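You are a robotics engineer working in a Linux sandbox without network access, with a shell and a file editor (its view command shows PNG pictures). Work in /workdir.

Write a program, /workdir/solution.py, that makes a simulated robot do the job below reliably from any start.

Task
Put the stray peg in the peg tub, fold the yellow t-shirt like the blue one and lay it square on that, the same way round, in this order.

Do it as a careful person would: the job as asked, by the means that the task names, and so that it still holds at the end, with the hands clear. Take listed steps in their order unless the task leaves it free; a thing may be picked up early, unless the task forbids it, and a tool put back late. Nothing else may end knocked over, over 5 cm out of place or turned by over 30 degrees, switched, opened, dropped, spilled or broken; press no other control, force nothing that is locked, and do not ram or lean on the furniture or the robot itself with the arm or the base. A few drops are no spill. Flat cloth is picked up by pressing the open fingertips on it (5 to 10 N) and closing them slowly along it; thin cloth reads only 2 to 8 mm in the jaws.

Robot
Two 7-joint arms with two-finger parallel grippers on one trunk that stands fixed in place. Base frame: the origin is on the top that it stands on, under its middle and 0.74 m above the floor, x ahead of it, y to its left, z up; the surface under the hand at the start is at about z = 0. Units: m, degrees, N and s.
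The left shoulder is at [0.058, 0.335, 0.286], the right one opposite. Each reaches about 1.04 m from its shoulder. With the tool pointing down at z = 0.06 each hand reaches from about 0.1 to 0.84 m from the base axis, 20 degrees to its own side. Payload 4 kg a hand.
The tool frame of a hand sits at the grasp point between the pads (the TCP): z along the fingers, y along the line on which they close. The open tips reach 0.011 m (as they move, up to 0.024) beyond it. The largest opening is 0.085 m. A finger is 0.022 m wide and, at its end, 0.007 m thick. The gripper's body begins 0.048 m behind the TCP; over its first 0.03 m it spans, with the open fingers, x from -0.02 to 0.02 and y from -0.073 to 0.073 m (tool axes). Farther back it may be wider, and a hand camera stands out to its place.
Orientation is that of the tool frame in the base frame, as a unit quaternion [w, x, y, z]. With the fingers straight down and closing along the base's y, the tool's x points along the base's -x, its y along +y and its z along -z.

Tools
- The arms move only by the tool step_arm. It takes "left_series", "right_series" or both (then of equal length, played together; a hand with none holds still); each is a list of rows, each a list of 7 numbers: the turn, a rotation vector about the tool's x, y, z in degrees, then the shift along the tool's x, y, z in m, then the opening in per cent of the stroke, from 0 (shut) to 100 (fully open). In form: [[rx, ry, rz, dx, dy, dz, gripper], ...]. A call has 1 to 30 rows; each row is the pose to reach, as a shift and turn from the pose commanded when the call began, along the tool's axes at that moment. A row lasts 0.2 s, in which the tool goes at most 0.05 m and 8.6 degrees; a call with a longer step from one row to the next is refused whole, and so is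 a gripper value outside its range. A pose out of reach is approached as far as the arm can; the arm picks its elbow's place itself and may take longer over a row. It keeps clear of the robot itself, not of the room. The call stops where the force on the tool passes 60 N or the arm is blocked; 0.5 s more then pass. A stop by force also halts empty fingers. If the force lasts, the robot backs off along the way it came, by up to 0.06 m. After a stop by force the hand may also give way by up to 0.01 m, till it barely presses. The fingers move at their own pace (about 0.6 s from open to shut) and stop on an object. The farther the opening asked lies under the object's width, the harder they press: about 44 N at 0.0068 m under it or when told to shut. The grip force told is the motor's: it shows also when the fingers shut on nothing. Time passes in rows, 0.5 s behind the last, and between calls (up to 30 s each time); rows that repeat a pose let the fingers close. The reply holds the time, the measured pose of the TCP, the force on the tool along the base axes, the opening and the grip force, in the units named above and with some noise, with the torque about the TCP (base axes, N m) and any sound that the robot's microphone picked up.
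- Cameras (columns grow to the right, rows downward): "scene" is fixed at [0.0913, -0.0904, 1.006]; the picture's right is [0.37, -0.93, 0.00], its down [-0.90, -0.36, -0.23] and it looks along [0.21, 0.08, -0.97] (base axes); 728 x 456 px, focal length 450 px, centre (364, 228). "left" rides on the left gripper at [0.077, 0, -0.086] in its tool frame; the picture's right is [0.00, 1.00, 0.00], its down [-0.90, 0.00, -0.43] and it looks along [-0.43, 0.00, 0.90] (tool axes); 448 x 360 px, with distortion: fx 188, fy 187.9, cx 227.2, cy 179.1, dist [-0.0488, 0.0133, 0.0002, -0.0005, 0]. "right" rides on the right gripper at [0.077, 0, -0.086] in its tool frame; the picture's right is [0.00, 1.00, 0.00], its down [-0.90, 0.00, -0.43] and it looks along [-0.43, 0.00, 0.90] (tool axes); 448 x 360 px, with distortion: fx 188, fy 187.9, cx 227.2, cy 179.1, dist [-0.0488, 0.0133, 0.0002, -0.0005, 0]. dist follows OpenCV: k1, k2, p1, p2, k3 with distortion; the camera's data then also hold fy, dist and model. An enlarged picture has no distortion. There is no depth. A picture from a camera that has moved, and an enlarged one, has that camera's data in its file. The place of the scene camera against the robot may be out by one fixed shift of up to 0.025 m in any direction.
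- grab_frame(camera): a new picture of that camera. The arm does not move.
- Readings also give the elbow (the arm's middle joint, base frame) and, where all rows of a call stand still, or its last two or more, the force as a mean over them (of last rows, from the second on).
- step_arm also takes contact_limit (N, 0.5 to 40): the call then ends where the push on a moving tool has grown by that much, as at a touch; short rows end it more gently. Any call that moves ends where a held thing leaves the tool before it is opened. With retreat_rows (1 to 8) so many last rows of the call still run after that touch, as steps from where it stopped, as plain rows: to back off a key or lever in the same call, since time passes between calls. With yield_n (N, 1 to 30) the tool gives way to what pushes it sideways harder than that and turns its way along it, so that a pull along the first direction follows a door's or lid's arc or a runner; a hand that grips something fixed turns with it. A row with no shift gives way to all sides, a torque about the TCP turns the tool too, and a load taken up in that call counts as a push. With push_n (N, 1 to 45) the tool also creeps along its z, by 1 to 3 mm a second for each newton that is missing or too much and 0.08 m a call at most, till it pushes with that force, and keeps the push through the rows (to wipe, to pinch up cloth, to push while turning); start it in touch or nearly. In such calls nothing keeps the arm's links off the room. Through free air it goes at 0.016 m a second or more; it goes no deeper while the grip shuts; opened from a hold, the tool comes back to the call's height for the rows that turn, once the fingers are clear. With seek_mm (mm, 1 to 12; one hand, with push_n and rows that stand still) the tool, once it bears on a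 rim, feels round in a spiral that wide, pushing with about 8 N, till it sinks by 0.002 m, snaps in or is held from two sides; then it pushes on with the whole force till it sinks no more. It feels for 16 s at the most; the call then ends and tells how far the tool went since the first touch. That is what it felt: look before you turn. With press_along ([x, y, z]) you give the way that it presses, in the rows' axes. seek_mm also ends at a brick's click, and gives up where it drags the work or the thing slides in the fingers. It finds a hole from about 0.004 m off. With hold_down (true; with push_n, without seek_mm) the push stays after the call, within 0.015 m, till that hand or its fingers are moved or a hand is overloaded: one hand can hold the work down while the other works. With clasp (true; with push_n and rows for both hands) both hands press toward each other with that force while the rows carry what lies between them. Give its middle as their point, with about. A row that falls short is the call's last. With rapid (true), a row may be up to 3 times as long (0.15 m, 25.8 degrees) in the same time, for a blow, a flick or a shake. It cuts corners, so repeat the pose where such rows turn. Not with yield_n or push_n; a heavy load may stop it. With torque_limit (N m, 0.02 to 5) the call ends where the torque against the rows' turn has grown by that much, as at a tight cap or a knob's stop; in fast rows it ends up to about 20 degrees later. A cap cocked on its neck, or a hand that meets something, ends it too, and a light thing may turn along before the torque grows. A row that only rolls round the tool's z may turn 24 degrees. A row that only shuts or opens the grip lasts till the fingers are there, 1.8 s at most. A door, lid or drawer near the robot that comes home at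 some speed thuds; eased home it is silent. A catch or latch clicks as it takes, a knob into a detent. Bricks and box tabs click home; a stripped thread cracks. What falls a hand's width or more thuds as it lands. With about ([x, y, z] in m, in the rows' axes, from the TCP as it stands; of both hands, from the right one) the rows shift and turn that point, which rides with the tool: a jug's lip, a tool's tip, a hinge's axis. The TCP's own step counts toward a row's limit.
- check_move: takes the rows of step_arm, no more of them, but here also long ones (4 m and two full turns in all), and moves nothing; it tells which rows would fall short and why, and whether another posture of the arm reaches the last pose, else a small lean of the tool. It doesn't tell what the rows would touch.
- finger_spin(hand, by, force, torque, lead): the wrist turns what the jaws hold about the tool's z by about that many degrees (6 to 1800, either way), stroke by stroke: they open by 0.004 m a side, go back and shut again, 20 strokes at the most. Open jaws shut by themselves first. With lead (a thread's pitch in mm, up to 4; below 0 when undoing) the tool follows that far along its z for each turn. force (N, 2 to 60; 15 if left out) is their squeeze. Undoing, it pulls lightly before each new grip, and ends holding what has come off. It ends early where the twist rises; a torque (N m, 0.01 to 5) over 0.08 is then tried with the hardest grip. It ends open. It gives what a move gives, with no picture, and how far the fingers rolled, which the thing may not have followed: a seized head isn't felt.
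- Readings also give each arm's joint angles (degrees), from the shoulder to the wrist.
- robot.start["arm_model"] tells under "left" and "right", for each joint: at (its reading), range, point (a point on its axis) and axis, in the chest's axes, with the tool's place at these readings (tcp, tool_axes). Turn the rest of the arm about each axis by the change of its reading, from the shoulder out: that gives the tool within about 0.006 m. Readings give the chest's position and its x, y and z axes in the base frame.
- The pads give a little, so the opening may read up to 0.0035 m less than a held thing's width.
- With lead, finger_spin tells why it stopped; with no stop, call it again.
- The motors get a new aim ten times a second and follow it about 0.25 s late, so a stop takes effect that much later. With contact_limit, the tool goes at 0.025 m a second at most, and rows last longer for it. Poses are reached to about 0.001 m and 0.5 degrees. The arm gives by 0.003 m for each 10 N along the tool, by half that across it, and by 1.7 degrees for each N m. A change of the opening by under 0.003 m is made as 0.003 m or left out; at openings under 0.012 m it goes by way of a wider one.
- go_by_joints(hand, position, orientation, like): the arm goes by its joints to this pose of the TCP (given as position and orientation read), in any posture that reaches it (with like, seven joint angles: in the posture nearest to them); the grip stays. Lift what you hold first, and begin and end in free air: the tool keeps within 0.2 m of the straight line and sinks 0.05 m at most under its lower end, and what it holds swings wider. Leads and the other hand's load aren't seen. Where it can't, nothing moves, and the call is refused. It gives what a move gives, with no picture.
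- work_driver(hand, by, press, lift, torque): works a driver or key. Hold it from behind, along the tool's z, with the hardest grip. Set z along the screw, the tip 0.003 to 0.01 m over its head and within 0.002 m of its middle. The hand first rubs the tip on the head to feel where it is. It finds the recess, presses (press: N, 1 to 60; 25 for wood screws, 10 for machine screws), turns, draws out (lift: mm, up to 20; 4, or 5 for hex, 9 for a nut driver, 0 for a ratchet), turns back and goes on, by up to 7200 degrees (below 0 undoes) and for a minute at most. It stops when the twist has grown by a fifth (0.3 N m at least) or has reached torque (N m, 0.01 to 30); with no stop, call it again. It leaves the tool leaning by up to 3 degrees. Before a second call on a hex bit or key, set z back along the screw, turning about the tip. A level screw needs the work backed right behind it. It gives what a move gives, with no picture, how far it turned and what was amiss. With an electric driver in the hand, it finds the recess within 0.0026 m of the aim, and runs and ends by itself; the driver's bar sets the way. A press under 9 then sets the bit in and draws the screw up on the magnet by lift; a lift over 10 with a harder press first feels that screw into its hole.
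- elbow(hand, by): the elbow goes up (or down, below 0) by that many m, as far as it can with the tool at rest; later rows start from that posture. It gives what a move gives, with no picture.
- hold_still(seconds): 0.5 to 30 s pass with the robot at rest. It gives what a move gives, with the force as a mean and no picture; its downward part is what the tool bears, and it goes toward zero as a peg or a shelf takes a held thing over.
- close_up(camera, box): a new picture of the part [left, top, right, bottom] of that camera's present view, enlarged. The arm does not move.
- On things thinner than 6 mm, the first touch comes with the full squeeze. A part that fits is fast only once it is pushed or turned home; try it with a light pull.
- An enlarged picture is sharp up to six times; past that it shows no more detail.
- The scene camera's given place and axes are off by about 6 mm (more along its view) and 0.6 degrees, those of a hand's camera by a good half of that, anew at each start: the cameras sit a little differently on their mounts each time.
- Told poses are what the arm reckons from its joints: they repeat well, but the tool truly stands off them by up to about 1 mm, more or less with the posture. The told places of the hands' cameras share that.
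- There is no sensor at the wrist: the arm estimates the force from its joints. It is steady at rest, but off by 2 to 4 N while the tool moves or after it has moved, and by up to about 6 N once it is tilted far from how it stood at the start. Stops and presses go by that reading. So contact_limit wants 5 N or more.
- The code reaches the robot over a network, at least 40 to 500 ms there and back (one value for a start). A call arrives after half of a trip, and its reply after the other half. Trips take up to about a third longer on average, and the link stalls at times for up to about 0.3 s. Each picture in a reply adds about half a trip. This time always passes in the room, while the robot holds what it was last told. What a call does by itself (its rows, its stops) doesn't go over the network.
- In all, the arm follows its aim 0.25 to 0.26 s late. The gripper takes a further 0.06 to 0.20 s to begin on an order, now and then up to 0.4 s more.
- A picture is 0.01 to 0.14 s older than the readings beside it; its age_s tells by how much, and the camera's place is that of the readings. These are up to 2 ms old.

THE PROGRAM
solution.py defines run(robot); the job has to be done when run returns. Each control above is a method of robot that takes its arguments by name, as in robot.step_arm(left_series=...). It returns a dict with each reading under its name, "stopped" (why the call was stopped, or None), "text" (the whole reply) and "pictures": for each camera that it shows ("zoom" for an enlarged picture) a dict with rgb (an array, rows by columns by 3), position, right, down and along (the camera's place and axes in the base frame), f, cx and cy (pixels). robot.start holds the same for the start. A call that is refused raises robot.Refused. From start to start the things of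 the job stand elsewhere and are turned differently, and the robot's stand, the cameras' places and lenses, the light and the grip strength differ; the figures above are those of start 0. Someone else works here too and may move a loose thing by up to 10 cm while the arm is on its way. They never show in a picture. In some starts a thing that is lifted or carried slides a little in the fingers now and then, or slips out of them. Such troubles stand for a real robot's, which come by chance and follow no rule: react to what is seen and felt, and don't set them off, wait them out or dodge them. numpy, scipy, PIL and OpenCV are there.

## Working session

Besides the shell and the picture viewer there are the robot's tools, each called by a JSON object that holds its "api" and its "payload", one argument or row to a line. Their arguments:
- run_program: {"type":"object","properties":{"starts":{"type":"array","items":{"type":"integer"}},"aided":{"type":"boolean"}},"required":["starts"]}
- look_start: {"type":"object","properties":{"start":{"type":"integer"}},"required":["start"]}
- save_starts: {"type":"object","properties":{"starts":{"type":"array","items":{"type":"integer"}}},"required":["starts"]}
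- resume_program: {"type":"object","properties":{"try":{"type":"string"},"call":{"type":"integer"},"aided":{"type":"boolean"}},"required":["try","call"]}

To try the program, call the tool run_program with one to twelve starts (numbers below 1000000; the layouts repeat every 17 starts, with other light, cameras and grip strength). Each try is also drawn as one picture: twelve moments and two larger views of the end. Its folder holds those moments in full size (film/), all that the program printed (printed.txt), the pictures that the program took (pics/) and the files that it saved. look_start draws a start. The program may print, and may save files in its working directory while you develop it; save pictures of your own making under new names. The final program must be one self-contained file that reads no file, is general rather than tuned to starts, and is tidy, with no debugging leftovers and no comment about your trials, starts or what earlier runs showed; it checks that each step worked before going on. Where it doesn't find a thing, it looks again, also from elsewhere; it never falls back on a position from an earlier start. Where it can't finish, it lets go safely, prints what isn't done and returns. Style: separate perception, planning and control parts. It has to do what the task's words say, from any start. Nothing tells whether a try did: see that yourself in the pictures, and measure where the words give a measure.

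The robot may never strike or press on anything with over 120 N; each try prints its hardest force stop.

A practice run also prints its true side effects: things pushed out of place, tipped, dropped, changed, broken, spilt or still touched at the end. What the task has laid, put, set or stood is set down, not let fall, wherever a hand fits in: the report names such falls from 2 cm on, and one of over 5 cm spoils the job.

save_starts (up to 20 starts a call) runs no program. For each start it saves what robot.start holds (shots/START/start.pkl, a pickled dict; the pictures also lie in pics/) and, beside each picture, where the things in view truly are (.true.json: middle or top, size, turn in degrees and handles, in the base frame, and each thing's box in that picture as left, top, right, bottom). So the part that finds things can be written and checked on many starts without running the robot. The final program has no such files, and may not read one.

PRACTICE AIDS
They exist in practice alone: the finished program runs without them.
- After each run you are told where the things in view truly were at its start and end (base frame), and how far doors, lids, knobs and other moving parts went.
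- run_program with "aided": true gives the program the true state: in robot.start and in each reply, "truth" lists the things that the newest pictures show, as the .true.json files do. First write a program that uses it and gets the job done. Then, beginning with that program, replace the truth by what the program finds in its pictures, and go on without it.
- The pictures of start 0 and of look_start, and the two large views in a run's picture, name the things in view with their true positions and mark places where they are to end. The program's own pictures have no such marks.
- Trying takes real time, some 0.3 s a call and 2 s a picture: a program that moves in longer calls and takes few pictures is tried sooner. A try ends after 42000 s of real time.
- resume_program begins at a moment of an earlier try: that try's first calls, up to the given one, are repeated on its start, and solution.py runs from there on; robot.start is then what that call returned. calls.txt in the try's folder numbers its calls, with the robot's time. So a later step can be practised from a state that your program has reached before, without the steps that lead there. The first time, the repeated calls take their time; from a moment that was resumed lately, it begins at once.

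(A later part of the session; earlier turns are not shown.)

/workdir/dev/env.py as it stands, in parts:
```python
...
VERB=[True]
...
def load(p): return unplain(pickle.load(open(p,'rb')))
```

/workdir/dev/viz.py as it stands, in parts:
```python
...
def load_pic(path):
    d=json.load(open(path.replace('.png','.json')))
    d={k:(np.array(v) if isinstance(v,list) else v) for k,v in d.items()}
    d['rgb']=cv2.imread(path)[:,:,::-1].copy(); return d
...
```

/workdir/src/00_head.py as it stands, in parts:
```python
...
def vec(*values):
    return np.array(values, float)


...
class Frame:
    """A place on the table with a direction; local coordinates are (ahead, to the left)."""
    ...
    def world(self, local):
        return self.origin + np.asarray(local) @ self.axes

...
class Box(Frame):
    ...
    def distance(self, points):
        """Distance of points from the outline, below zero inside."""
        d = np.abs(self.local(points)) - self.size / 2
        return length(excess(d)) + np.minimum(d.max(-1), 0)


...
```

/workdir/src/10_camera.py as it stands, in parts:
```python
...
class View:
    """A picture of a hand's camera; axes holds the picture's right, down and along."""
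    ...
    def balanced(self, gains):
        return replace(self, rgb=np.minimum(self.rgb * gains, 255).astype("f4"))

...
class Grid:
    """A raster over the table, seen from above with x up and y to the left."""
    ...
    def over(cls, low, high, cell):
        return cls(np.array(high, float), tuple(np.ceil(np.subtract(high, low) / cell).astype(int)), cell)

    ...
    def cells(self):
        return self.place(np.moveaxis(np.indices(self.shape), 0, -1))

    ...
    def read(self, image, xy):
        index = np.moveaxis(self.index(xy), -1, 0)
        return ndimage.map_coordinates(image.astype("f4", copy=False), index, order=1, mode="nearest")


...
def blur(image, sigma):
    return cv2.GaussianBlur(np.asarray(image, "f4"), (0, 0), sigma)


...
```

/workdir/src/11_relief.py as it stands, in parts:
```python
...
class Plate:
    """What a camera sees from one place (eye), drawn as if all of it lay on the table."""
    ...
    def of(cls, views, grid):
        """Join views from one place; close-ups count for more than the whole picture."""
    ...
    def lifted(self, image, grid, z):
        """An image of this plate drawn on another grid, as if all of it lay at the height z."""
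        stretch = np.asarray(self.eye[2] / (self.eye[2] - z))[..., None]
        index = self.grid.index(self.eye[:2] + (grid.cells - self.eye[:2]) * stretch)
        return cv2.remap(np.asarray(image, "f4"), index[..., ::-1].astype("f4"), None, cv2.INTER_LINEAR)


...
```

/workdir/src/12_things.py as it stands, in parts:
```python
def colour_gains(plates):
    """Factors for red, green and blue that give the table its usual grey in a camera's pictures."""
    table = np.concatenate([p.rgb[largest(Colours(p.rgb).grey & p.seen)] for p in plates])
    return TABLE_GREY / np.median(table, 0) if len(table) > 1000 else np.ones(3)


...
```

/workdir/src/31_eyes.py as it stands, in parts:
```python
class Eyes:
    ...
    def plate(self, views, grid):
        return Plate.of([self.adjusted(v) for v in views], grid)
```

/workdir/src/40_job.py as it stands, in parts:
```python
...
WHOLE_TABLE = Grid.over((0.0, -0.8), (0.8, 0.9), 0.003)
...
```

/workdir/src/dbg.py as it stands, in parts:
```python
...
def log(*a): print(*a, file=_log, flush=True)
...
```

```bash
cd /workdir && cat src/12_things.py src/dbg.py
```

```text
def colour_gains(plates):
    """Factors for red, green and blue that give the table its usual grey in a camera's pictures."""
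    table = np.concatenate([p.rgb[largest(Colours(p.rgb).grey & p.seen)] for p in plates])
    return TABLE_GREY / np.median(table, 0) if len(table) > 1000 else np.ones(3)


def table_top(plates):
    """The part of the table that the plates show, as a box; its edges run along the base's axes."""
    grid = plates[0].grid
    top = largest(sum(morph(Colours(p.rgb).grey & p.seen, cv2.MORPH_OPEN, 0.012 / grid.cell) for p in plates) > 0)
    x, y = np.where(top, np.moveaxis(grid.cells, -1, 0), np.nan)
    columns, rows = top.any(0), top.any(1)
    low = vec(-0.1, np.median(np.nanmin(y[rows], 1)))
    high = vec(np.median(np.nanmax(x[:, columns], 0)), np.percentile(np.nanmax(y[rows], 1), 75))
    return Box((low + high) / 2, 0.0, high - low)


def find_box(plate, table, colour, top, sides):
    """The largest thing of a colour that shows whole and whose sides lie in the given range."""
    grid = plate.grid
    mask = plate.lifted(getattr(Colours(plate.rgb), colour), grid, top) > 0.5
    seen = morph(plate.lifted(plate.seen, grid, top) > 0.5, cv2.MORPH_ERODE, 2)
    mask = morph(mask & (table.distance(grid.cells) < 0.02), cv2.MORPH_CLOSE, 0.004 / grid.cell)
    for part in blobs(morph(ndimage.binary_fill_holes(mask), cv2.MORPH_OPEN, 0.008 / grid.cell), 20):
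        box = enclosing_box(grid, part, top)
        fills = part.sum() * grid.cell ** 2 > 0.72 * box.size.prod()
        if fills and seen[part].all() and sides[0] < box.size[1] and box.size[0] < sides[1]:
            return box
    return None


def find_tub(plate, table):
    return find_box(plate, table, "red", 0.04, (0.07, 0.2))


def find_tub_below(plate, known):
    """The tub seen from close above, where the fingers may hide a part of it, or None."""
    grid = plate.grid
    red = plate.lifted(Colours(plate.rgb).red & plate.seen, grid, known.top) > 0.5
    red = largest(morph(ndimage.binary_fill_holes(morph(red, cv2.MORPH_CLOSE, 8)), cv2.MORPH_OPEN, 6))
    if red.sum() * grid.cell ** 2 < 0.55 * known.size.prod():
        return None
    box = enclosing_box(grid, red, known.top)
    hidden = morph(plate.lifted(plate.seen, grid, known.top) < 0.5, cv2.MORPH_DILATE, 4) & red
    options = []
    for angle in (box.angle, box.angle + 90):
        frame = Frame(box.origin, angle)
        extent = np.ptp(frame.local(grid.cells[red]), axis=0)
        toward = frame.local(grid.cells[hidden]).mean(0) if hidden.any() else np.zeros(2)
        missing = (known.size - extent) * (np.abs(toward) > 0.25 * extent)
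        misfit = np.abs(known.size - extent - excess(missing)).max() + 0.1 * excess(missing).sum()
        options.append((misfit, angle, frame.world(np.sign(toward) * excess(missing) / 2)))
    misfit, angle, origin = min(options, key=lambda option: option[0])
    return Box(origin, angle, known.size, known.top) if misfit < 0.022 else None


def find_pile(plate, table):
    return find_box(plate, table, "blue", 0.04, (0.15, 0.32))


def slim_things(grid, mask, allowed):
    """The peg-shaped parts of a mask that lie wholly where they are allowed to, each with its box."""
    mask = morph(morph(mask, cv2.MORPH_CLOSE, 0.003 / grid.cell), cv2.MORPH_OPEN, 0.003 / grid.cell)
    for part in blobs(mask, 0.0005 / grid.cell ** 2):
        box = enclosing_box(grid, part, 0.01)
        fills = part.sum() * grid.cell ** 2 > 0.6 * box.size.prod()
        if fills and allowed[part].all() and 0.055 < box.size[0] < 0.1 and 0.008 < box.size[1] < 0.032:
            yield part, replace(box, angle=bearing(np.linalg.eigh(np.cov(grid.cells[part].T))[1][:, 1]))


def find_peg(plate, table):
    """The wooden peg where it lies on the bare table, or None. Its tone sets it off, also in shade."""
    grid, colours = plate.grid, Colours(plate.lifted(plate.rgb, plate.grid, 0.007))
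    tone = colours.warm - 0.2 * colours.deep
    bare = (colours.grey & plate.seen).astype("f4")
    tone = tone - blur(tone * bare, 0.025 / grid.cell) / (blur(bare, 0.025 / grid.cell) + 1e-4)
    allowed = morph(plate.seen, cv2.MORPH_ERODE, 0.008 / grid.cell) & (table.distance(grid.cells) < 0)
    allowed &= from_robot(grid.cells) > 0.005
    coloured = (colours.yellow & (colours.vivid > 2.2)) | colours.red | colours.blue
    coloured = morph(morph(coloured, cv2.MORPH_OPEN, 0.005 / grid.cell), cv2.MORPH_DILATE, 0.003 / grid.cell)
    plain = (colours.grey | (np.abs(tone) < 0.08)) & ~coloured
    best, peg = 0.1, None
    for least in (0.07, 0.1, 0.13):
        for part, box in slim_things(grid, (tone > least) & ~coloured, allowed):
            rim = np.abs(box.distance(grid.cells) - 0.009) < 0.003
            merit = (min(0.2, np.median(tone[part])) - 0.3 * (1 - plain[rim].mean()) - 0.05 * (1 - colours.grey[rim].mean())
                     - 5 * excess(box.size[1] - 0.02) - 2 * abs(box.size[0] - 0.072))
            log('   cand', least, box.origin.round(3), box.size.round(3), np.median(tone[part]).round(2), plain[rim].mean().round(2), colours.grey[rim].mean().round(2), merit.round(2))  # DBG
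            if merit > best:
                best, peg = merit, box
    return peg


def peg_in_tub(plate, tub):
    """Whether a peg-sized bar lies in the tub that is less red than the floor on both its sides."""
    grid = plate.grid
    redness = blur(plate.lifted(np.where(plate.seen, Colours(plate.rgb).warm, 0), grid, 0.012), 0.003 / grid.cell)
    middles = grid.cells[::2, ::2][tub.distance(grid.cells[::2, ::2]) < -0.008]
    pattern = np.array(list(itertools.product(np.linspace(-0.024, 0.024, 5), (0, -0.015, 0.015))))
    contrast = 0.0
    for angle in range(0, 180, 10):
        tones = grid.read(redness, middles[:, None] + Frame(vec(0, 0), angle).world(pattern)).reshape(-1, 5, 3)
        contrast = np.max(np.sort(tones[..., 1:].min(-1) - tones[..., 0])[:, 1], initial=contrast)
    log('  peg in tub %.2f' % contrast)  # DBG
    return contrast > 0.4


def measure_pile(plates, floor):
    """The top shirt of the pile as a box directed from its collar to its fold, or None."""
    masks = [ndimage.binary_fill_holes(largest(morph(Colours(p.rgb).blue & p.seen, cv2.MORPH_CLOSE, 2)))
             for p in plates]
    if (masks[0] & masks[1]).sum() < 1000:
        return None
    relief = relief_of(plates, masks, 0.09)
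    top = float(np.median(relief.height[relief.mask]))
    grid = relief.grid
    face = largest(np.logical_and(*(p.lifted(m, grid, top - 0.004) > 0.5 for p, m in zip(plates, masks))))
    error = floor @ (0.35, 0.1, 1)
    grid = rescaled(grid, error, (plates[0].eye + plates[1].eye) / 2)
    box = enclosing_box(grid, face, top - error)
    along, across = box.local(grid.cells[face]).T
    middle = np.abs(across) < 0.02
    if along[middle].max() < -along[middle].min():
        box = replace(box, angle=wrap(box.angle + 180))
    whole = all(morph(p.seen, cv2.MORPH_ERODE, 3)[m].all() for p, m in zip(plates, masks))
    return box if whole and 0.15 < box.size[1] and box.size[0] < 0.32 else None
import time as _time, pickle as _pickle
_T0 = _time.time(); _log = open('log.txt', 'w')
def log(*a): print(*a, file=_log, flush=True)
def note(s, hs):
    st = s.state
    extra = [l for l in st['text'].split('\n') if 'as much as was asked' not in l and not l.startswith(('time', 'left_', 'right_', 'chest', 'left joints', 'right joints', 'stops so', 'hardest press'))]
    log(f"  [{st['time']:.1f} {_time.time()-_T0:.0f}s]", *[f"| {h[0]} {np.round(s.position(h),3)} s{s.aim[h].side:.0f} l{np.round(s.aim[h].lean)} d{np.round((s.position(h)-s.aim[h].p)*1000)} g{s.gap(h)*1000:.1f} F{st[h+'_contact_force']} e{st[h+'_elbow'][1]:.2f}" for h in hs], *(['\n    >>', extra, [st[h+'_joint angles'] for h in hs]] if extra else []))
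import dataclasses as _dc
def _plain(o):
    if _dc.is_dataclass(o): return {'__c': type(o).__name__, **{f.name: _plain(getattr(o, f.name)) for f in _dc.fields(o)}}
    if isinstance(o, dict): return {k: _plain(v) for k, v in o.items()}
    if isinstance(o, (list, tuple)): return [_plain(v) for v in o]
    if isinstance(o, np.ndarray) and o.ndim == 3 and o.shape[2] == 3 and o.size > 9000: return np.clip(o + .5, 0, 255).astype('u1')
    return o
def dump(name, obj): _pickle.dump(_plain(obj), open(name + '.pkl', 'wb'))
_N = [0]; _TRUTH = {}
class Spy:
    def __init__(s, r): s._r = r
    def __getattr__(s, k):
        f = getattr(s._r, k)
        if k not in ('grab_frame', 'close_up'): return f
        def g(**kw):
            r = f(**kw)
            for t in r.get('truth', []):
                if 'centre' in t: _TRUTH[t['name']] = t
            return r
        return g
def snapshot(job, plates, relief):
    _N[0] += 1; t = _TRUTH.get('yellow t-shirt', {})
    dump('look%02d' % _N[0], dict(plates=plates, relief=relief, layout=job.layout, truth=dict(_TRUTH), laid=job.laid, floor=job.floor, time=job.arms.state['time']))
    log('LOOK', _N[0], 'area %.3f' % relief.area, 'open', t.get('lies_open'), 'floor', job.floor.round(4))
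def held_snapshot(job):
    job.eyes.robot.grab_frame(camera='scene'); t = _TRUTH.get('yellow t-shirt')
    log('HELD span %.3f' % job.span(), [round(job.arms.gap(h) * 1000, 1) for h in HANDS], t and {h: np.round(length(np.array(t['own_corners'] + [t['neck']]) - job.arms.position(h)) * 100).astype(int).tolist() for h in HANDS})
```

```bash
cd /workdir && cat runs/028_start46/log.txt | cut -c1-200 | head -60; ls runs/028_start46/pics | head -60; cat dev/t17.py
```

```text
  [3.7 3s] | l [0.4  0.29 0.42] s-90 l[0. 0.] d[-0.  0.  0.] g85.3 F[1.2, -1.9, 0.6] e0.35 | r [ 0.4   -0.089  0.42 ] s90 l[0. 0.] d[ 0.  1. -0.] g85.3 F[1.7, -1.7, -0.6] e-0.28
  [8.2 8s] | l [0.42  0.249 0.5  ] s0 l[6. 0.] d[-0. -1.  0.] g85.3 F[0.5, 1.1, 1.3] e0.31 | r [ 0.381 -0.049  0.5  ] s0 l[10.  0.] d[ 1.  1. -0.] g85.3 F[0.6, -2.2, -0.8] e-0.20
  straighten left [39.6, 5.4, 30.6, 66.1, -1.8, 103.4, -9.9] [11.6, 5.6, -2.2, 65.2, 1.7, 103.4, -13.4]
  [10.6 9s] | l [0.42 0.25 0.5 ] s0 l[6. 0.] d[0. 0. 0.] g85.3 F[0.1, 1.0, 0.7] e0.33
  straighten right [85.7, 17.5, 63.8, 58.4, -11.9, 104.1, -28.4] [35.8, 13.4, -15.2, 56.5, 11.3, 103.9, -47.0]
  [15.0 12s] | r [ 0.38  -0.05   0.501] s0 l[10.  0.] d[0. 0. 0.] g85.3 F[2.2, -3.1, -2.4] e-0.28
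calib [(0, 2, 104), (0, 3, 41), (0, 4, 63), (0, 8, 19), (1, 2, 29), (1, 3, 60), (1, 4, 40), (1, 5, 17), (1, 8, 17), (1, 9, 36), (2, 3, 52), (2, 4, 108), (2, 5, 10), (2, 6, 8), (2, 7, 23), (2, 9, 24), 
layout Layout(table=Box(origin=array([0.2645, 0.0195]), angle=0.0, size=array([0.729, 1.191]), top=0.0), tub=Box(origin=array([ 0.53416277, -0.27387387]), angle=np.float64(118.30075645446777), size=ar
  [20.2 22s] | l [0.28  0.211 0.459] s0 l[-2.  0.] d[ 0.  1. -1.] g85.3 F[1.3, -1.0, 1.0] e0.35 | r [ 0.28  -0.09   0.459] s0 l[-2.  0.] d[-0. -0. -1.] g85.3 F[2.7, -2.1, -0.3] e-0.32
   cand 0.07 [ 0.335 -0.088] [0.07  0.017] 0.16 1.0 1.0 0.15
   cand 0.1 [ 0.333 -0.088] [0.066 0.016] 0.17 1.0 1.0 0.16
peg Box(origin=array([ 0.33334357, -0.08753571]), angle=158.75517840310357, size=array([0.06557917, 0.01591781]), top=0.01) Pose(p=array([ 0.33334357, -0.08753571,  0.026     ]), side=np.float64(-21.2
  [25.0 26s] | r [ 0.334 -0.088  0.16 ] s-21 l[0. 0.] d[ 1. -0. -1.] g50.5 F[1.7, -0.5, -1.1] e-0.26 | l [0.421 0.5   0.421] s0 l[0. 0.] d[ 1. -1.  1.] g85.3 F[0.7, -1.2, -0.4] e0.35
   cand 0.07 [ 0.335 -0.088] [0.072 0.018] 0.17 1.0 1.0 0.17
   cand 0.1 [ 0.334 -0.087] [0.068 0.016] 0.18 1.0 1.0 0.17
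   cand 0.13 [ 0.333 -0.087] [0.064 0.015] 0.18 1.0 1.0 0.17
  [29.0 29s] | r [ 0.338 -0.088  0.025] s-21 l[0. 0.] d[ 2. -1. -1.] g12.5 F[0.5, -2.9, 2.2] e-0.19
  [30.1 31s] | r [ 0.337 -0.088  0.109] s-21 l[0. 0.] d[ 1. -1. -1.] g12.5 F[1.5, -1.5, -0.4] e-0.23
  [32.7 33s] | r [ 0.535 -0.275  0.131] s-62 l[0. 0.] d[ 1. -1.  1.] g12.5 F[-1.0, -3.0, -0.2] e-0.30
tub Box(origin=array([ 0.53799773, -0.27186852]), angle=np.float64(118.39302253723145), size=array([0.13283564, 0.09687177]), top=0.04)
  [34.2 35s] | r [ 0.54  -0.273  0.042] s-62 l[0. 0.] d[ 2. -1.  1.] g12.5 F[0.8, -0.2, 0.9] e-0.30
  [35.9 36s] | r [ 0.54  -0.273  0.03 ] s-62 l[ 0. -0.] d[0. 0. 0.] g12.5 F[0.5, -2.9, 0.4] e-0.29
  [38.3 38s] | r [ 0.537 -0.273  0.221] s-62 l[0. 0.] d[-1. -1.  1.] g28.0 F[1.0, -2.3, -0.4] e-0.31
  peg in tub 0.09
  [42.1 40s] | l [0.282 0.21  0.46 ] s0 l[-2.  0.] d[1. 0. 0.] g85.3 F[-0.1, -0.7, 0.4] e0.35 | r [ 0.28  -0.091  0.46 ] s0 l[-2.  0.] d[-1. -1.  0.] g85.3 F[0.4, -0.9, -2.8] e-0.32
  [46.5 45s] | l [0.441 0.21  0.479] s0 l[2. 0.] d[ 1.  0. -1.] g85.3 F[-0.7, -0.9, 0.2] e0.31 | r [ 0.419 -0.091  0.48 ] s0 l[4. 0.] d[-1. -1.  0.] g85.3 F[0.9, -1.6, 0.3] e-0.28
  [50.7 50s] | l [0.281 0.45  0.46 ] s0 l[-2.  0.] d[ 1.  0. -0.] g85.3 F[1.4, -0.4, 0.4] e0.33 | r [0.279 0.15  0.48 ] s0 l[-2. 12.] d[-1. -0.  0.] g85.3 F[0.6, -2.0, 0.6] e-0.18
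  [56.2 56s] | r [ 0.536 -0.266  0.221] s0 l[0. 0.] d[-0.  2.  1.] g85.3 F[1.1, -1.2, 1.0] e-0.33 | l [0.42  0.5   0.421] s0 l[0. 0.] d[ 1. -1.  1.] g85.3 F[0.9, -0.2, -0.6] e0.35
  peg in tub 0.23
  [59.6 58s] | l [0.281 0.21  0.46 ] s0 l[-2.  0.] d[ 1.  0. -0.] g85.3 F[-0.8, 0.3, 0.6] e0.35 | r [ 0.28 -0.09  0.46] s0 l[-2.  0.] d[-0.  0.  0.] g85.3 F[2.8, -3.0, -0.6] e-0.32
  straighten right [26.2, 4.2, -21.9, 74.4, 0.0, 102.9, -48.2] [44.3, 3.4, -1.8, 75.0, -1.5, 102.9, -46.5]
  [61.5 60s] | r [ 0.28  -0.089  0.46 ] s-0 l[-2.  0.] d[0. 0. 0.] g85.3 F[2.5, -2.6, 1.6] e-0.32
  [66.1 66s] | l [0.442 0.211 0.48 ] s0 l[2. 0.] d[ 2.  1. -0.] g85.3 F[-1.0, 0.2, 1.0] e0.32 | r [ 0.42 -0.09  0.48] s0 l[4. 0.] d[-0.  0. -0.] g85.3 F[0.8, -1.9, -2.1] e-0.26
  [70.1 72s] | l [0.281 0.45  0.46 ] s0 l[-2.  0.] d[ 1.  0. -0.] g85.3 F[1.2, -0.7, 0.6] e0.33 | r [0.279 0.15  0.48 ] s0 l[-2. 12.] d[-1.  0. -1.] g85.3 F[0.9, -2.8, -1.1] e-0.17
   cand 0.07 [0.476 0.117] [0.061 0.014] 0.23 0.55 0.44 0.02
  [75.7 78s] | r [ 0.537 -0.267  0.221] s0 l[0. 0.] d[0. 1. 1.] g85.3 F[1.9, -0.8, -0.4] e-0.29 | l [0.422 0.5   0.419] s0 l[0. 0.] d[ 2.  0. -1.] g85.3 F[-1.4, -0.3, 0.5] e0.35
  peg in tub 0.23
  [78.3 81s] | l [0.281 0.21  0.46 ] s0 l[-2.  0.] d[ 1.  0. -0.] g85.3 F[0.7, 1.0, 0.3] e0.35 | r [ 0.28 -0.09  0.46] s0 l[-2.  0.] d[ 0. -0.  0.] g85.3 F[1.0, -2.5, -1.1] e-0.32
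  [83.5 87s] | l [0.442 0.21  0.48 ] s0 l[2. 0.] d[ 2.  0. -1.] g85.3 F[-1.2, -0.3, 0.3] e0.32 | r [ 0.42  -0.089  0.48 ] s0 l[4. 0.] d[0. 1. 0.] g85.3 F[2.2, -2.5, -2.1] e-0.27
  [87.7 93s] | l [0.281 0.451 0.46 ] s0 l[-2.  0.] d[ 1.  1. -1.] g85.3 F[0.7, -1.3, 0.0] e0.33 | r [0.279 0.15  0.48 ] s0 l[-2. 12.] d[-1. -0.  0.] g85.3 F[1.4, -3.0, -0.2] e-0.18
   cand 0.07 [0.477 0.117] [0.06  0.014] 0.25 0.55 0.44 0.01
  [93.2 99s] | r [ 0.537 -0.267  0.221] s0 l[0. 0.] d[0. 1. 1.] g85.3 F[0.4, -3.3, -2.3] e-0.30 | l [0.422 0.5   0.42 ] s0 l[0. 0.] d[ 2.  0. -0.] g85.3 F[-1.5, -0.7, -0.3] e0.36
  peg in tub 0.24
  [96.6 102s] | l [0.281 0.211 0.46 ] s0 l[-2.  0.] d[ 1.  1. -0.] g85.3 F[0.4, 0.3, 1.0] e0.34 | r [ 0.28 -0.09  0.46] s0 l[-2.  0.] d[0. 0. 0.] g85.3 F[1.8, -2.2, -0.6] e-0.32
  [101.1 108s] | l [0.441 0.211 0.48 ] s0 l[2. 0.] d[ 1.  1. -0.] g85.3 F[0.3, -0.6, 0.7] e0.32 | r [ 0.42 -0.09  0.48] s0 l[4. 0.] d[ 0.  1. -0.] g85.3 F[2.0, -3.1, 0.3] e-0.27
  [105.2 113s] | l [0.281 0.45  0.459] s0 l[-2.  0.] d[ 1.  0. -1.] g85.3 F[0.7, -0.8, 0.8] e0.32 | r [0.279 0.15  0.48 ] s0 l[-2. 12.] d[-1.  0.  0.] g85.3 F[0.6, -2.1, -2.2] e-0.18
   cand 0.07 [0.477 0.117] [0.06  0.015] 0.23 0.55 0.44 0.01
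  [110.8 119s] | r [ 0.537 -0.267  0.221] s0 l[0. 0.] d[1. 1. 1.] g85.3 F[0.7, -3.1, -1.1] e-0.30 | l [0.421 0.5   0.42 ] s0 l[0. 0.] d[ 1.  0. -0.] g85.3 F[0.3, -0.4, -0.8] e0.36
  peg in tub 0.23
  [114.2 122s] | l [0.281 0.21  0.459] s0 l[-2.  0.] d[ 1.  0. -1.] g85.3 F[0.0, 0.5, 0.8] e0.34 | r [ 0.28  -0.09   0.461] s0 l[-2.  0.] d[-0. -1.  1.] g85.3 F[4.0, -2.9, -0.4] e-0.32
  [118.6 128s] | l [0.441 0.211 0.48 ] s0 l[2. 0.] d[ 1.  1. -0.] g85.3 F[1.4, -0.5, 0.6] e0.32 | r [ 0.42 -0.09  0.48] s0 l[4. 0.] d[ 0. -0. -0.] g85.3 F[0.7, -2.1, -1.5] e-0.27
   cand 0.07 [ 0.373 -0.007] [0.059 0.024] 0.18 0.39 0.36 -0.09
  [122.7 133s] | l [0.281 0.45  0.46 ] s0 l[-2.  0.] d[ 1.  0. -0.] g85.3 F[0.8, -0.5, 1.4] e0.32 | r [0.279 0.15  0.48 ] s0 l[-2. 12.] d[-1.  0.  0.] g85.3 F[2.0, -4.1, -0.9] e-0.18
  [127.7 139s] | r [ 0.536 -0.269  0.22 ] s0 l[0. 0.] d[ 0. -1.  0.] g85.3 F[2.6, -2.1, -0.1] e-0.31 | l [0.422 0.501 0.42 ] s0 l[0. 0.] d[ 2.  1. -1.] g85.3 F[-0.5, -0.3, -0.3] e0.36
  peg in tub 0.22
FAILURE the peg could not be put in the tub
  [130.8 142s] | l [0.361 0.45  0.48 ] s0 l[0. 0.] d[ 1.  1. -0.] g85.3 F[1.5, 0.2, -1.0] e0.34 | r [0.279 0.15  0.48 ] s0 l[8. 6.] d[-1. -0. -0.] g85.3 F[1.3, -1.9, -0.2] e-0.15
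TRUTH {'name': 'yellow t-shirt', 'centre': [0.424, 0.049, 0.022], 'corners': [[0.353, 0.119, 0.01], [0.4, -0.064, 0.02], [0.518, -0.038, 0.015], [0.516, 0.112, 0.002]], 'top_z': 0.07, 'own_corners': [
done
000_left.json
000_left.png
000_right.json
000_right.png
000_scene.json
000_scene.png
003_left.json
003_left.png
004_right.json
004_right.png
005_zoom.json
005_zoom.png
006_zoom.json
006_zoom.png
012_left.json
012_left.png
013_right.json
013_right.png
015_zoom.json
015_zoom.png
016_zoom.json
016_zoom.png
018_left.json
018_left.png
019_right.json
019_right.png
021_zoom.json
021_zoom.png
022_zoom.json
022_zoom.png
024_right.json
024_right.png
029_right.json
029_right.png
034_right.json
034_right.png
037_left.json
037_left.png
038_right.json
038_right.png
039_zoom.json
039_zoom.png
040_zoom.json
040_zoom.png
041_zoom.json
041_zoom.png
042_zoom.json
042_zoom.png
044_left.json
044_left.png
045_right.json
045_right.png
047_zoom.json
047_zoom.png
048_zoom.json
048_zoom.png
050_left.json
050_left.png
051_right.json
051_right.png
from see import *
from viz import load_pic
VERB[0]=False
for r in sorted(glob.glob('/workdir/runs/02[5-7]_*')):
    views,_=load(r+'/calib.pkl')
    g=colour_gains([Plate.of([replace(v,rgb=v.rgb.astype('f4'))],WHOLE_TABLE) for v in views if v.hand=='right'])
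    l=[x for x in open(r+'/log.txt') if x.startswith('tub Box')]
    if not l: continue
    array=np.array; tub=eval(l[0][4:]); P=[load_pic(f) for f in sorted(glob.glob(r+'/pics/*right.png'))[:9]]
    grid=Grid.over(tub.origin-.12,tub.origin+.12,.001); o=[]
    for p in P: peg_in_tub(Plate.of([View.of('right',p).balanced(g)],grid),tub); o.append(('L' if p['position'][2]<.35 else '')+'%d'%(100*peg_in_tub.c))
    print(r[-2:],*o,end=' | ')
```

```bash
cd /workdir && cat src/00_head.py src/10_camera.py src/31_eyes.py
```

```text
"""Put the stray peg in its tub, then fold the yellow t-shirt like the blue one and lay it on that.

Parts: geometry, perception, planning, control, and the job itself. Units are metres and degrees,
in the robot's base frame.
"""
import itertools
from dataclasses import dataclass, replace
from functools import cached_property

import cv2
import numpy as np
from scipy import ndimage
from scipy.optimize import least_squares, minimize
from scipy.spatial.distance import cdist
from scipy.spatial.transform import Rotation


# ======================================================================================
# Geometry
# ======================================================================================

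HANDS = ("left", "right")
OTHER = {"left": "right", "right": "left"}
OUTWARD = {"left": 1, "right": -1}
SHOULDER = {"left": np.array([0.06, 0.335, 0.286]), "right": np.array([0.06, -0.335, 0.286])}
STANDS = np.array([[0, 0, 0.048], [0.06, 0.335, 0.055], [0.06, -0.335, 0.055]])  # x, y and radius
UPPER_ARM, FOREARM, HAND_LENGTH = 0.421, 0.314, 0.31
STROKE = 0.085


class Failure(Exception):
    """The job cannot go on."""


def vec(*values):
    return np.array(values, float)


def at(xy, z):
    return vec(xy[0], xy[1], z)


def length(v):
    return np.linalg.norm(v, axis=-1)


def unit(v):
    return np.asarray(v, float) / np.maximum(length(v), 1e-9)[..., None]


def wrap(angle):
    return (angle + 180) % 360 - 180


def bearing(v):
    return float(np.degrees(np.arctan2(v[1], v[0])))


def heading(angle):
    return vec(np.cos(np.radians(angle)), np.sin(np.radians(angle)))


def left_of(v):
    return vec(-v[1], v[0])


def excess(x):
    return np.maximum(x, 0)


def from_robot(points):
    """Distance of places on the table from the robot's stands."""
    return (length(points[..., None, :] - STANDS[:, :2]) - STANDS[:, 2]).min(-1)


@dataclass
class Frame:
    """A place on the table with a direction; local coordinates are (ahead, to the left)."""
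    origin: np.ndarray
    angle: float

    @property
    def axes(self):
        return np.array([heading(self.angle), heading(self.angle + 90)])

    def world(self, local):
        return self.origin + np.asarray(local) @ self.axes

    def local(self, world):
        return (np.asarray(world) - self.origin) @ self.axes.T


@dataclass
class Box(Frame):
    """A rectangular thing on the table; size is (along its direction, across it)."""
    size: np.ndarray
    top: float = 0.0

    def distance(self, points):
        """Distance of points from the outline, below zero inside."""
        d = np.abs(self.local(points)) - self.size / 2
        return length(excess(d)) + np.minimum(d.max(-1), 0)


@dataclass
class Pose:
    """A hand's pose. side is the bearing of its camera from the TCP; lean is the tilt of the
    fingers from straight down, as a vector toward where their tips point."""
    p: np.ndarray
    side: float
    lean: np.ndarray
    gap: float

    @property
    def rotation(self):
        return tilt(self.lean) * Rotation.from_euler("xz", [180, self.side], degrees=True)

    def toward(self, other, t):
        return Pose(self.p + (other.p - self.p) * t, self.side + (other.side - self.side) * t,
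                    self.lean + (other.lean - self.lean) * t, other.gap)


def tilt(lean):
    return Rotation.from_rotvec(lean @ vec([0, -1, 0], [1, 0, 0]), degrees=True)


def finger_axis(lean):
    angle = np.radians(length(lean))[..., None]
    return np.concatenate([np.radians(lean) * np.sinc(angle / np.pi), -np.cos(angle)], -1)


def arm_points(hand, p, lean):
    """Elbow and wrist of an arm that holds its elbow high."""
    wrist = p - HAND_LENGTH * finger_axis(lean)
    span = length(wrist - SHOULDER[hand])[..., None]
    along = (wrist - SHOULDER[hand]) / span
    cosine = np.clip((UPPER_ARM ** 2 + span ** 2 - FOREARM ** 2) / (2 * UPPER_ARM * span), -1, 1)
    up = unit(vec(0, 0, 1) - along[..., 2:] * along)
    return SHOULDER[hand] + UPPER_ARM * (cosine * along + np.sqrt(1 - cosine ** 2) * up), wrist


def arm_strain(hand, p, lean):
    """Zero where the arm reaches the pose with ease, else a measure of how far it is from that."""
    elbow, wrist = arm_points(hand, p, lean)
    span = length(wrist - SHOULDER[hand])
    bend = np.degrees(np.arccos(np.clip((unit(wrist - elbow) * finger_axis(lean)).sum(-1), -1, 1)))
    cramped = excess(0.28 - span) + excess(span - 0.715) + excess(-0.08 - elbow[..., 0])
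    if hand == "right":
        cramped = cramped + excess(np.minimum(-0.365, p[..., 1] - 0.02) - elbow[..., 1])
    return 200 * cramped + excess(bend - 106) + excess(22 - bend)


LEANS = np.array([v for v in itertools.product(np.arange(-72.0, 73, 2), repeat=2) if np.hypot(*v) <= 72])


def easy_lean(hand, p, wish=(0, 0)):
    """The lean nearest to the wish with which the arm reaches p."""
    wish = np.array(wish, float)
    if arm_strain(hand, p, wish) == 0:
        return wish
    return LEANS[np.argmin(20 * arm_strain(hand, p, LEANS) + length(LEANS - wish))]


def neutral_side(hand, p, lean):
    """The side in the middle of the wrist's range of roll."""
    out = p - HAND_LENGTH * finger_axis(lean) - SHOULDER[hand]
    return np.degrees(np.arctan2(out[..., 1], out[..., 0]))


# ======================================================================================
# Perception: cameras
# ======================================================================================

@dataclass
class View:
    """A picture of a hand's camera; axes holds the picture's right, down and along."""
    hand: str
    rgb: np.ndarray
    position: np.ndarray
    axes: np.ndarray
    focal: np.ndarray
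    centre: np.ndarray
    distortion: np.ndarray

    @classmethod
    def of(cls, hand, picture):
        axes = np.array([picture[k] for k in ("right", "down", "along")], float)
        return cls(hand, np.asarray(picture["rgb"]), np.array(picture["position"], float), axes,
                   vec(picture["f"], picture.get("fy", picture["f"])), vec(picture["cx"], picture["cy"]),
                   np.array(picture.get("dist", np.zeros(5)), float))

    def balanced(self, gains):
        return replace(self, rgb=np.minimum(self.rgb * gains, 255).astype("f4"))

    def corrected(self, mounting):
        """The view once its camera's mounting error (a shift and a turn) is allowed for."""
        error = mounting[self.hand]
        return replace(self, position=self.position + error[:3] @ self.axes,
                       axes=Rotation.from_rotvec(error[3:], degrees=True).as_matrix() @ self.axes)

    def project(self, points):
        q = (points - self.position) @ self.axes.T
        xy = q[..., :2] / np.maximum(q[..., 2:], 1e-3)
        if self.distortion.any():
            k1, k2, p1, p2, k3 = self.distortion
            r = np.minimum((xy * xy).sum(-1, keepdims=True), 4)
            xy = xy * (1 + r * (k1 + r * (k2 + r * k3)) + 2 * (xy @ vec(p2, p1))[..., None]) + r * vec(p2, p1)
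        return xy * self.focal + self.centre

    def sample(self, image, points):
        """What the image, or a map made of it, holds where the points show."""
        return cv2.remap(image, self.project(points).astype("f4"), None, cv2.INTER_CUBIC)

    def shows(self, points):
        """Which points lie in the picture and above the part of it that the fingers hide."""
        pixel, q = self.project(points), (points - self.position) @ self.axes.T
        inside = (pixel > 1).all(-1) & (pixel < vec(*self.rgb.shape[1::-1]) - 2).all(-1)
        return inside & (q[..., 1] < 0.13 * q[..., 2])


@dataclass
class Grid:
    """A raster over the table, seen from above with x up and y to the left."""
    corner: np.ndarray
    shape: tuple
    cell: float

    @classmethod
    def over(cls, low, high, cell):
        return cls(np.array(high, float), tuple(np.ceil(np.subtract(high, low) / cell).astype(int)), cell)

    def place(self, index):
        return self.corner - self.cell * np.asarray(index, float)

    def index(self, xy):
        return (self.corner - np.asarray(xy)) / self.cell

    @cached_property
    def cells(self):
        return self.place(np.moveaxis(np.indices(self.shape), 0, -1))

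    def points(self, z=0.0):
        return np.dstack([self.cells, np.full(self.shape, z)])

    def read(self, image, xy):
        index = np.moveaxis(self.index(xy), -1, 0)
        return ndimage.map_coordinates(image.astype("f4", copy=False), index, order=1, mode="nearest")


def log_grey(rgb):
    return np.log(rgb.astype("f4") @ np.array([0.5, 0.4, 0.1], "f4") + 10)


def blur(image, sigma):
    return cv2.GaussianBlur(np.asarray(image, "f4"), (0, 0), sigma)


def spots(view, grid, z):
    """Distinctive spots of a view: their rays in the camera's axes, rough places and descriptors."""
    points = grid.points(z)
    grey = view.sample(log_grey(view.rgb), points)
    colours = Colours(np.clip(view.sample(view.rgb, points), 0, 255))
    seen = morph(view.shows(points), cv2.MORPH_ERODE, 7) & morph(~colours.grey, cv2.MORPH_OPEN, 2)
    detail = blur(grey, 0.8) - blur(grey, 8)
    detail = np.clip(128 + 45 * detail / np.sqrt(blur(detail ** 2, 10) + 0.04 ** 2), 0, 255)
    found, descriptors = cv2.SIFT_create(contrastThreshold=0.03).detectAndCompute(detail.astype("u1"), seen.astype("u1"))
    if len(found) < 2:
        return None
    places = grid.place([k.pt[::-1] for k in found])
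    rays = unit(np.c_[places, np.full(len(places), z)] - view.position) @ view.axes.T
    return rays, places, descriptors


def calibrate(views, grid):
    """Both cameras' mounting errors: those with which rays to the same spots meet best."""
    found = [spots(v, grid, 0.02) for v in views]
    pairs = []
    for i, j in itertools.combinations([k for k, f in enumerate(found) if f], 2):
        (rays_i, places_i, marks_i), (rays_j, places_j, marks_j) = found[i], found[j]
        if length(views[i].position - views[j].position) < 0.05:
            continue
        near = (length(places_i[:, None] - places_j) < 0.05).astype("u1")
        matches = [m for m in cv2.BFMatcher().knnMatch(marks_i, marks_j, 2, mask=near) if len(m) == 2]
        good = [a for a, b in matches if a.distance < min(0.75 * b.distance, 260)]
        if len(good) >= 5:
            pairs.append((i, j, rays_i[[m.queryIdx for m in good]], rays_j[[m.trainIdx for m in good]]))
    spread = vec(0.0035, 0.0035, 0.0045, 0.3, 0.3, 0.3)

    def mounting(x):
        return dict(zip(HANDS, x.reshape(2, 6) * spread))

    def misses(x):
        fixed = [v.corrected(mounting(x)) for v in views]
        return np.concatenate([[]] + [unit(np.cross(a @ fixed[i].axes, b @ fixed[j].axes))
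                                      @ (fixed[i].position - fixed[j].position) for i, j, a, b in pairs])

    x = np.zeros(12)
    for scale in (0.008, 0.004, 0.002, 0.001, 0.001, 0.001):
        weights = 1 / (1 + (misses(x) / scale) ** 2) / (2 * scale)
        x = least_squares(lambda y: np.r_[weights * misses(y), y], x, method="lm").x
    log('calib', [(i, j, len(a)) for i, j, a, b in pairs], np.round(x, 1), 'inl', (abs(misses(x)) < .0015).sum(), len(misses(x)), np.median(abs(misses(x))))  # DBG
    return mounting(x)


class Eyes:
    """Takes pictures with the hands' cameras and corrects them."""

    def __init__(self, robot):
        self.robot = robot
        self.mounting = {h: np.zeros(6) for h in HANDS}
        self.gains = {h: np.ones(3) for h in HANDS}

    def adjusted(self, view):
        return view.corrected(self.mounting).balanced(self.gains[view.hand])

    def whole(self, hand):
        return View.of(hand, self.robot.grab_frame(camera=hand)["pictures"][hand])

    def close_ups(self, whole, points, zoom=2.4):
        """Enlarged pictures that together show the points."""
        size = vec(*whole.rgb.shape[1::-1])
        pixels = whole.project(points)
        low, high = np.clip([pixels.min(0) - 6, pixels.max(0) + 6], 0, size)
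        counts = np.clip(np.ceil((high - low) * zoom / size), 1, 2).astype(int)
        tile = np.maximum((high - low) / counts + 8, size / 5)
        views = []
        for index in np.ndindex(*counts):
            corner = np.clip(low + (high - low) * (np.array(index) + 0.5) / counts - tile / 2, 0, size - tile)
            box = [int(v) for v in (*corner, *(corner + tile))]
            views.append(View.of(whole.hand, self.robot.close_up(camera=whole.hand, box=box)["pictures"]["zoom"]))
        return views

    def plate(self, views, grid):
        return Plate.of([self.adjusted(v) for v in views], grid)
```

```bash
cd /workdir && python3 -c "
import cv2,glob,numpy as np,json
ims=[]
for s in (46,53,55,56,52,47):
    fs=sorted(glob.glob(f'runs/028_start{s}/pics/*right.png'))
    low=[f for f in fs if 0.28<json.load(open(f[:-3]+'json'))['position'][2]<0.33]
    print(s,low[:2])
    for f in low[:2]: ims.append(cv2.imread(f))
while len(ims)%4: ims.append(ims[0]*0)
cv2.imwrite('pics/a.png',np.vstack([np.hstack(ims[i:i+4]) for i in range(0,len(ims),4)]))
"
```

```text
46 ['runs/028_start46/pics/034_right.png', 'runs/028_start46/pics/057_right.png']
53 ['runs/028_start53/pics/049_right.png', 'runs/028_start53/pics/093_right.png']
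55 ['runs/028_start55/pics/036_right.png', 'runs/028_start55/pics/058_right.png']
56 ['runs/028_start56/pics/050_right.png', 'runs/028_start56/pics/138_right.png']
52 ['runs/028_start52/pics/031_right.png', 'runs/028_start52/pics/055_right.png']
47 ['runs/028_start47/pics/032_right.png']
```

View /workdir/pics/a.png

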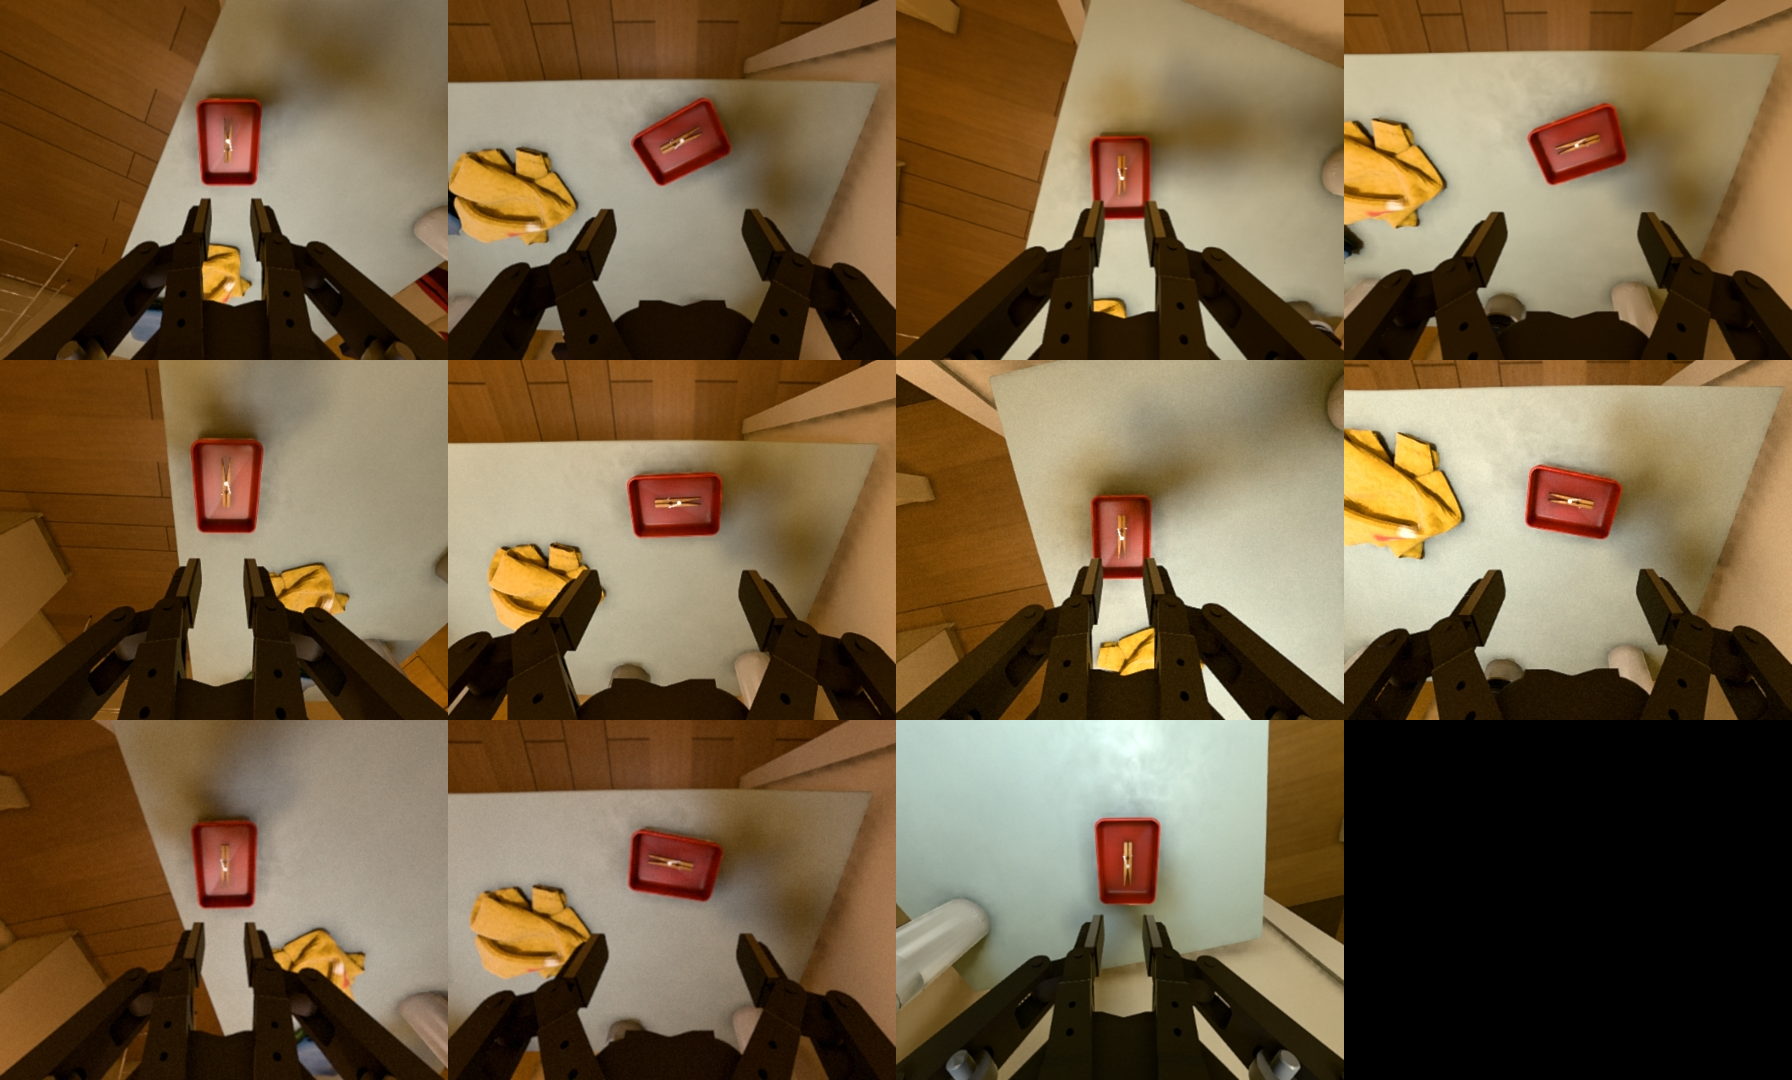

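```bash
cd /workdir && sed -n 1,75p src/11_relief.py && cat > dev/t20.py <<'E'
from see import *
from viz import load_pic
VERB[0]=False
def ridge(plate,tub,ch):
    grid=plate.grid
    im=blur(plate.lifted(np.where(plate.seen,ch,0),grid,0.012),0.003/grid.cell)
    middles = grid.cells[::2, ::2][tub.distance(grid.cells[::2, ::2]) < -0.008]
    pattern = np.array(list(itertools.product(np.linspace(-0.024, 0.024, 5), (0, -0.015, 0.015))))
    c=0
    for angle in range(0, 180, 10):
        tones = grid.read(im, middles[:, None] + Frame(vec(0, 0), angle).world(pattern)).reshape(-1, 5, 3)
        c = np.max(np.sort(tones[..., 0]-tones[..., 1:].max(-1))[:, 1], initial=c)
    return c
for r in sorted(glob.glob('/workdir/runs/02[7-8]_*')):
    views,_=load(r+'/calib.pkl')
    g=colour_gains([Plate.of([replace(v,rgb=v.rgb.astype('f4'))],WHOLE_TABLE) for v in views if v.hand=='right'])
    l=[x for x in open(r+'/log.txt') if x.startswith('tub Box')]
    if not l: continue
    array=np.array; tub=eval(l[0][4:]); P=[load_pic(f) for f in sorted(glob.glob(r+'/pics/*right.png'))[:12]]
    grid=Grid.over(tub.origin-.12,tub.origin+.12,.001); o=[]
    lows=[p for p in P if .27<p['position'][2]<.34][:1]
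    for p in P[2:4]+lows:
        pl=Plate.of([View.of('right',p).balanced(g)],grid); R,G,B=np.moveaxis(pl.rgb+8,-1,0)
        hue=(G-B)/np.maximum(R-B,25)
        o.append(('L' if p['position'][2]<.35 else '')+'%d/%d'%(100*ridge(pl,tub,hue),100*ridge(pl,tub,np.log(G/B))))
    print(r[-2:],*o,end=' | ')
E
cd dev && python3 t20.py
```

```text
# ======================================================================================
# Perception: the table from above
# ======================================================================================

TABLE_GREY = vec(130, 124, 104)
STEP = 0.003  # between the points of an outline


class Colours:
    """Sorts the pixels of a balanced picture by what they may show."""

    def __init__(self, rgb):
        self.rgb = blur(rgb, 0.7) + 4
        r, g, b = np.moveaxis(self.rgb, -1, 0)
        self.warm, self.deep = np.log(r / g), np.log(g / b)
        self.vivid = self.deep + (g - b) / 100
        self.yellow = (self.vivid > 1.5) & (self.warm > 0.08 * self.deep) & (self.warm < 0.28 + 0.11 * self.deep)
        self.red = self.warm > 0.42 + 0.3 * self.deep
        self.blue = (self.warm < -0.15) & (self.deep < 0.15)
        self.grey = (np.abs(self.warm - 0.22 * self.deep) < 0.14) & (self.deep < 0.9) & (g > 45) & ~self.yellow


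def disc(radius):
    size = 2 * int(round(radius)) + 1
    return cv2.getStructuringElement(cv2.MORPH_ELLIPSE, (size, size))


def morph(mask, operation, radius):
    return cv2.morphologyEx(mask.astype("u1"), operation, disc(radius)) > 0


def blobs(mask, least=1):
    """The connected parts of a mask with at least so many cells, largest first."""
    _, labels, stats, _ = cv2.connectedComponentsWithStats(mask.astype("u1"))
    sizes = stats[:, cv2.CC_STAT_AREA]
    return [labels == k for k in np.argsort(-sizes) if k and sizes[k] >= least]


def largest(mask):
    parts = blobs(mask)
    return parts[0] if parts else np.zeros_like(mask)


def enclosing_box(grid, mask, top=0.0):
    """The smallest box round a mask, directed along its longer side."""
    middle, size, angle = cv2.minAreaRect(np.argwhere(mask).astype("f4"))
    size = (np.array(size) + 1) * grid.cell
    return Box(grid.place(middle), angle + 90 * (size[1] > size[0]), np.sort(size)[::-1], top)


@dataclass
class Plate:
    """What a camera sees from one place (eye), drawn as if all of it lay on the table."""
    grid: Grid
    rgb: np.ndarray
    seen: np.ndarray
    eye: np.ndarray

    @classmethod
    def of(cls, views, grid):
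        """Join views from one place; close-ups count for more than the whole picture."""
        points = grid.points()
        total, weights = np.zeros(points.shape, "f4"), np.zeros(grid.shape, "f4")
        for view in views:
            pixel = length(view.position - points.mean((0, 1))) / view.focal[0]
            sharp = blur(view.rgb, max(0.3, 0.45 * grid.cell / pixel))
            inside = cv2.distanceTransform(view.shows(points).astype("u1"), cv2.DIST_L2, 3)
            weight = np.minimum(inside, 5) * (view.focal[0] / 200) ** 6
            total += weight[..., None] * view.sample(sharp, points)
            weights += weight
        return cls(grid, np.clip(total / np.maximum(weights, 1e-6)[..., None], 0, 255), weights > 0, views[0].position)

    def lifted(self, image, grid, z):
34 0/65 1/67 L25/24 | 35 0/41 0/48 L26/83 | 37 0/46 0/51 L26/30 | 38 2/36 1/45 L22/65 | 40 1/58 1/53 L26/31 | 41 0/54 0/59 L22/27 | 42 0/18 1/21 L28/16 | 43 0/52 1/24 L22/26 | 44 0/53 1/45 L28/37 | 45 0/56 0/49 L25/32 | 46 0/37 0/50 L26/68 | 47 0/65 0/69 L29/53 | 48 1/56 0/64 L24/36 | 49 0/43 0/45 L24/12 | 50 1/28 1/58 L23/29 | 51 0/64 1/64 L25/43 | 52 1/44 1/45 L26/66 | 54 1/48 1/64 L27/28 | 55 1/52 1/55 L21/80 | 57 0/63 1/65 L26/45 | 
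```

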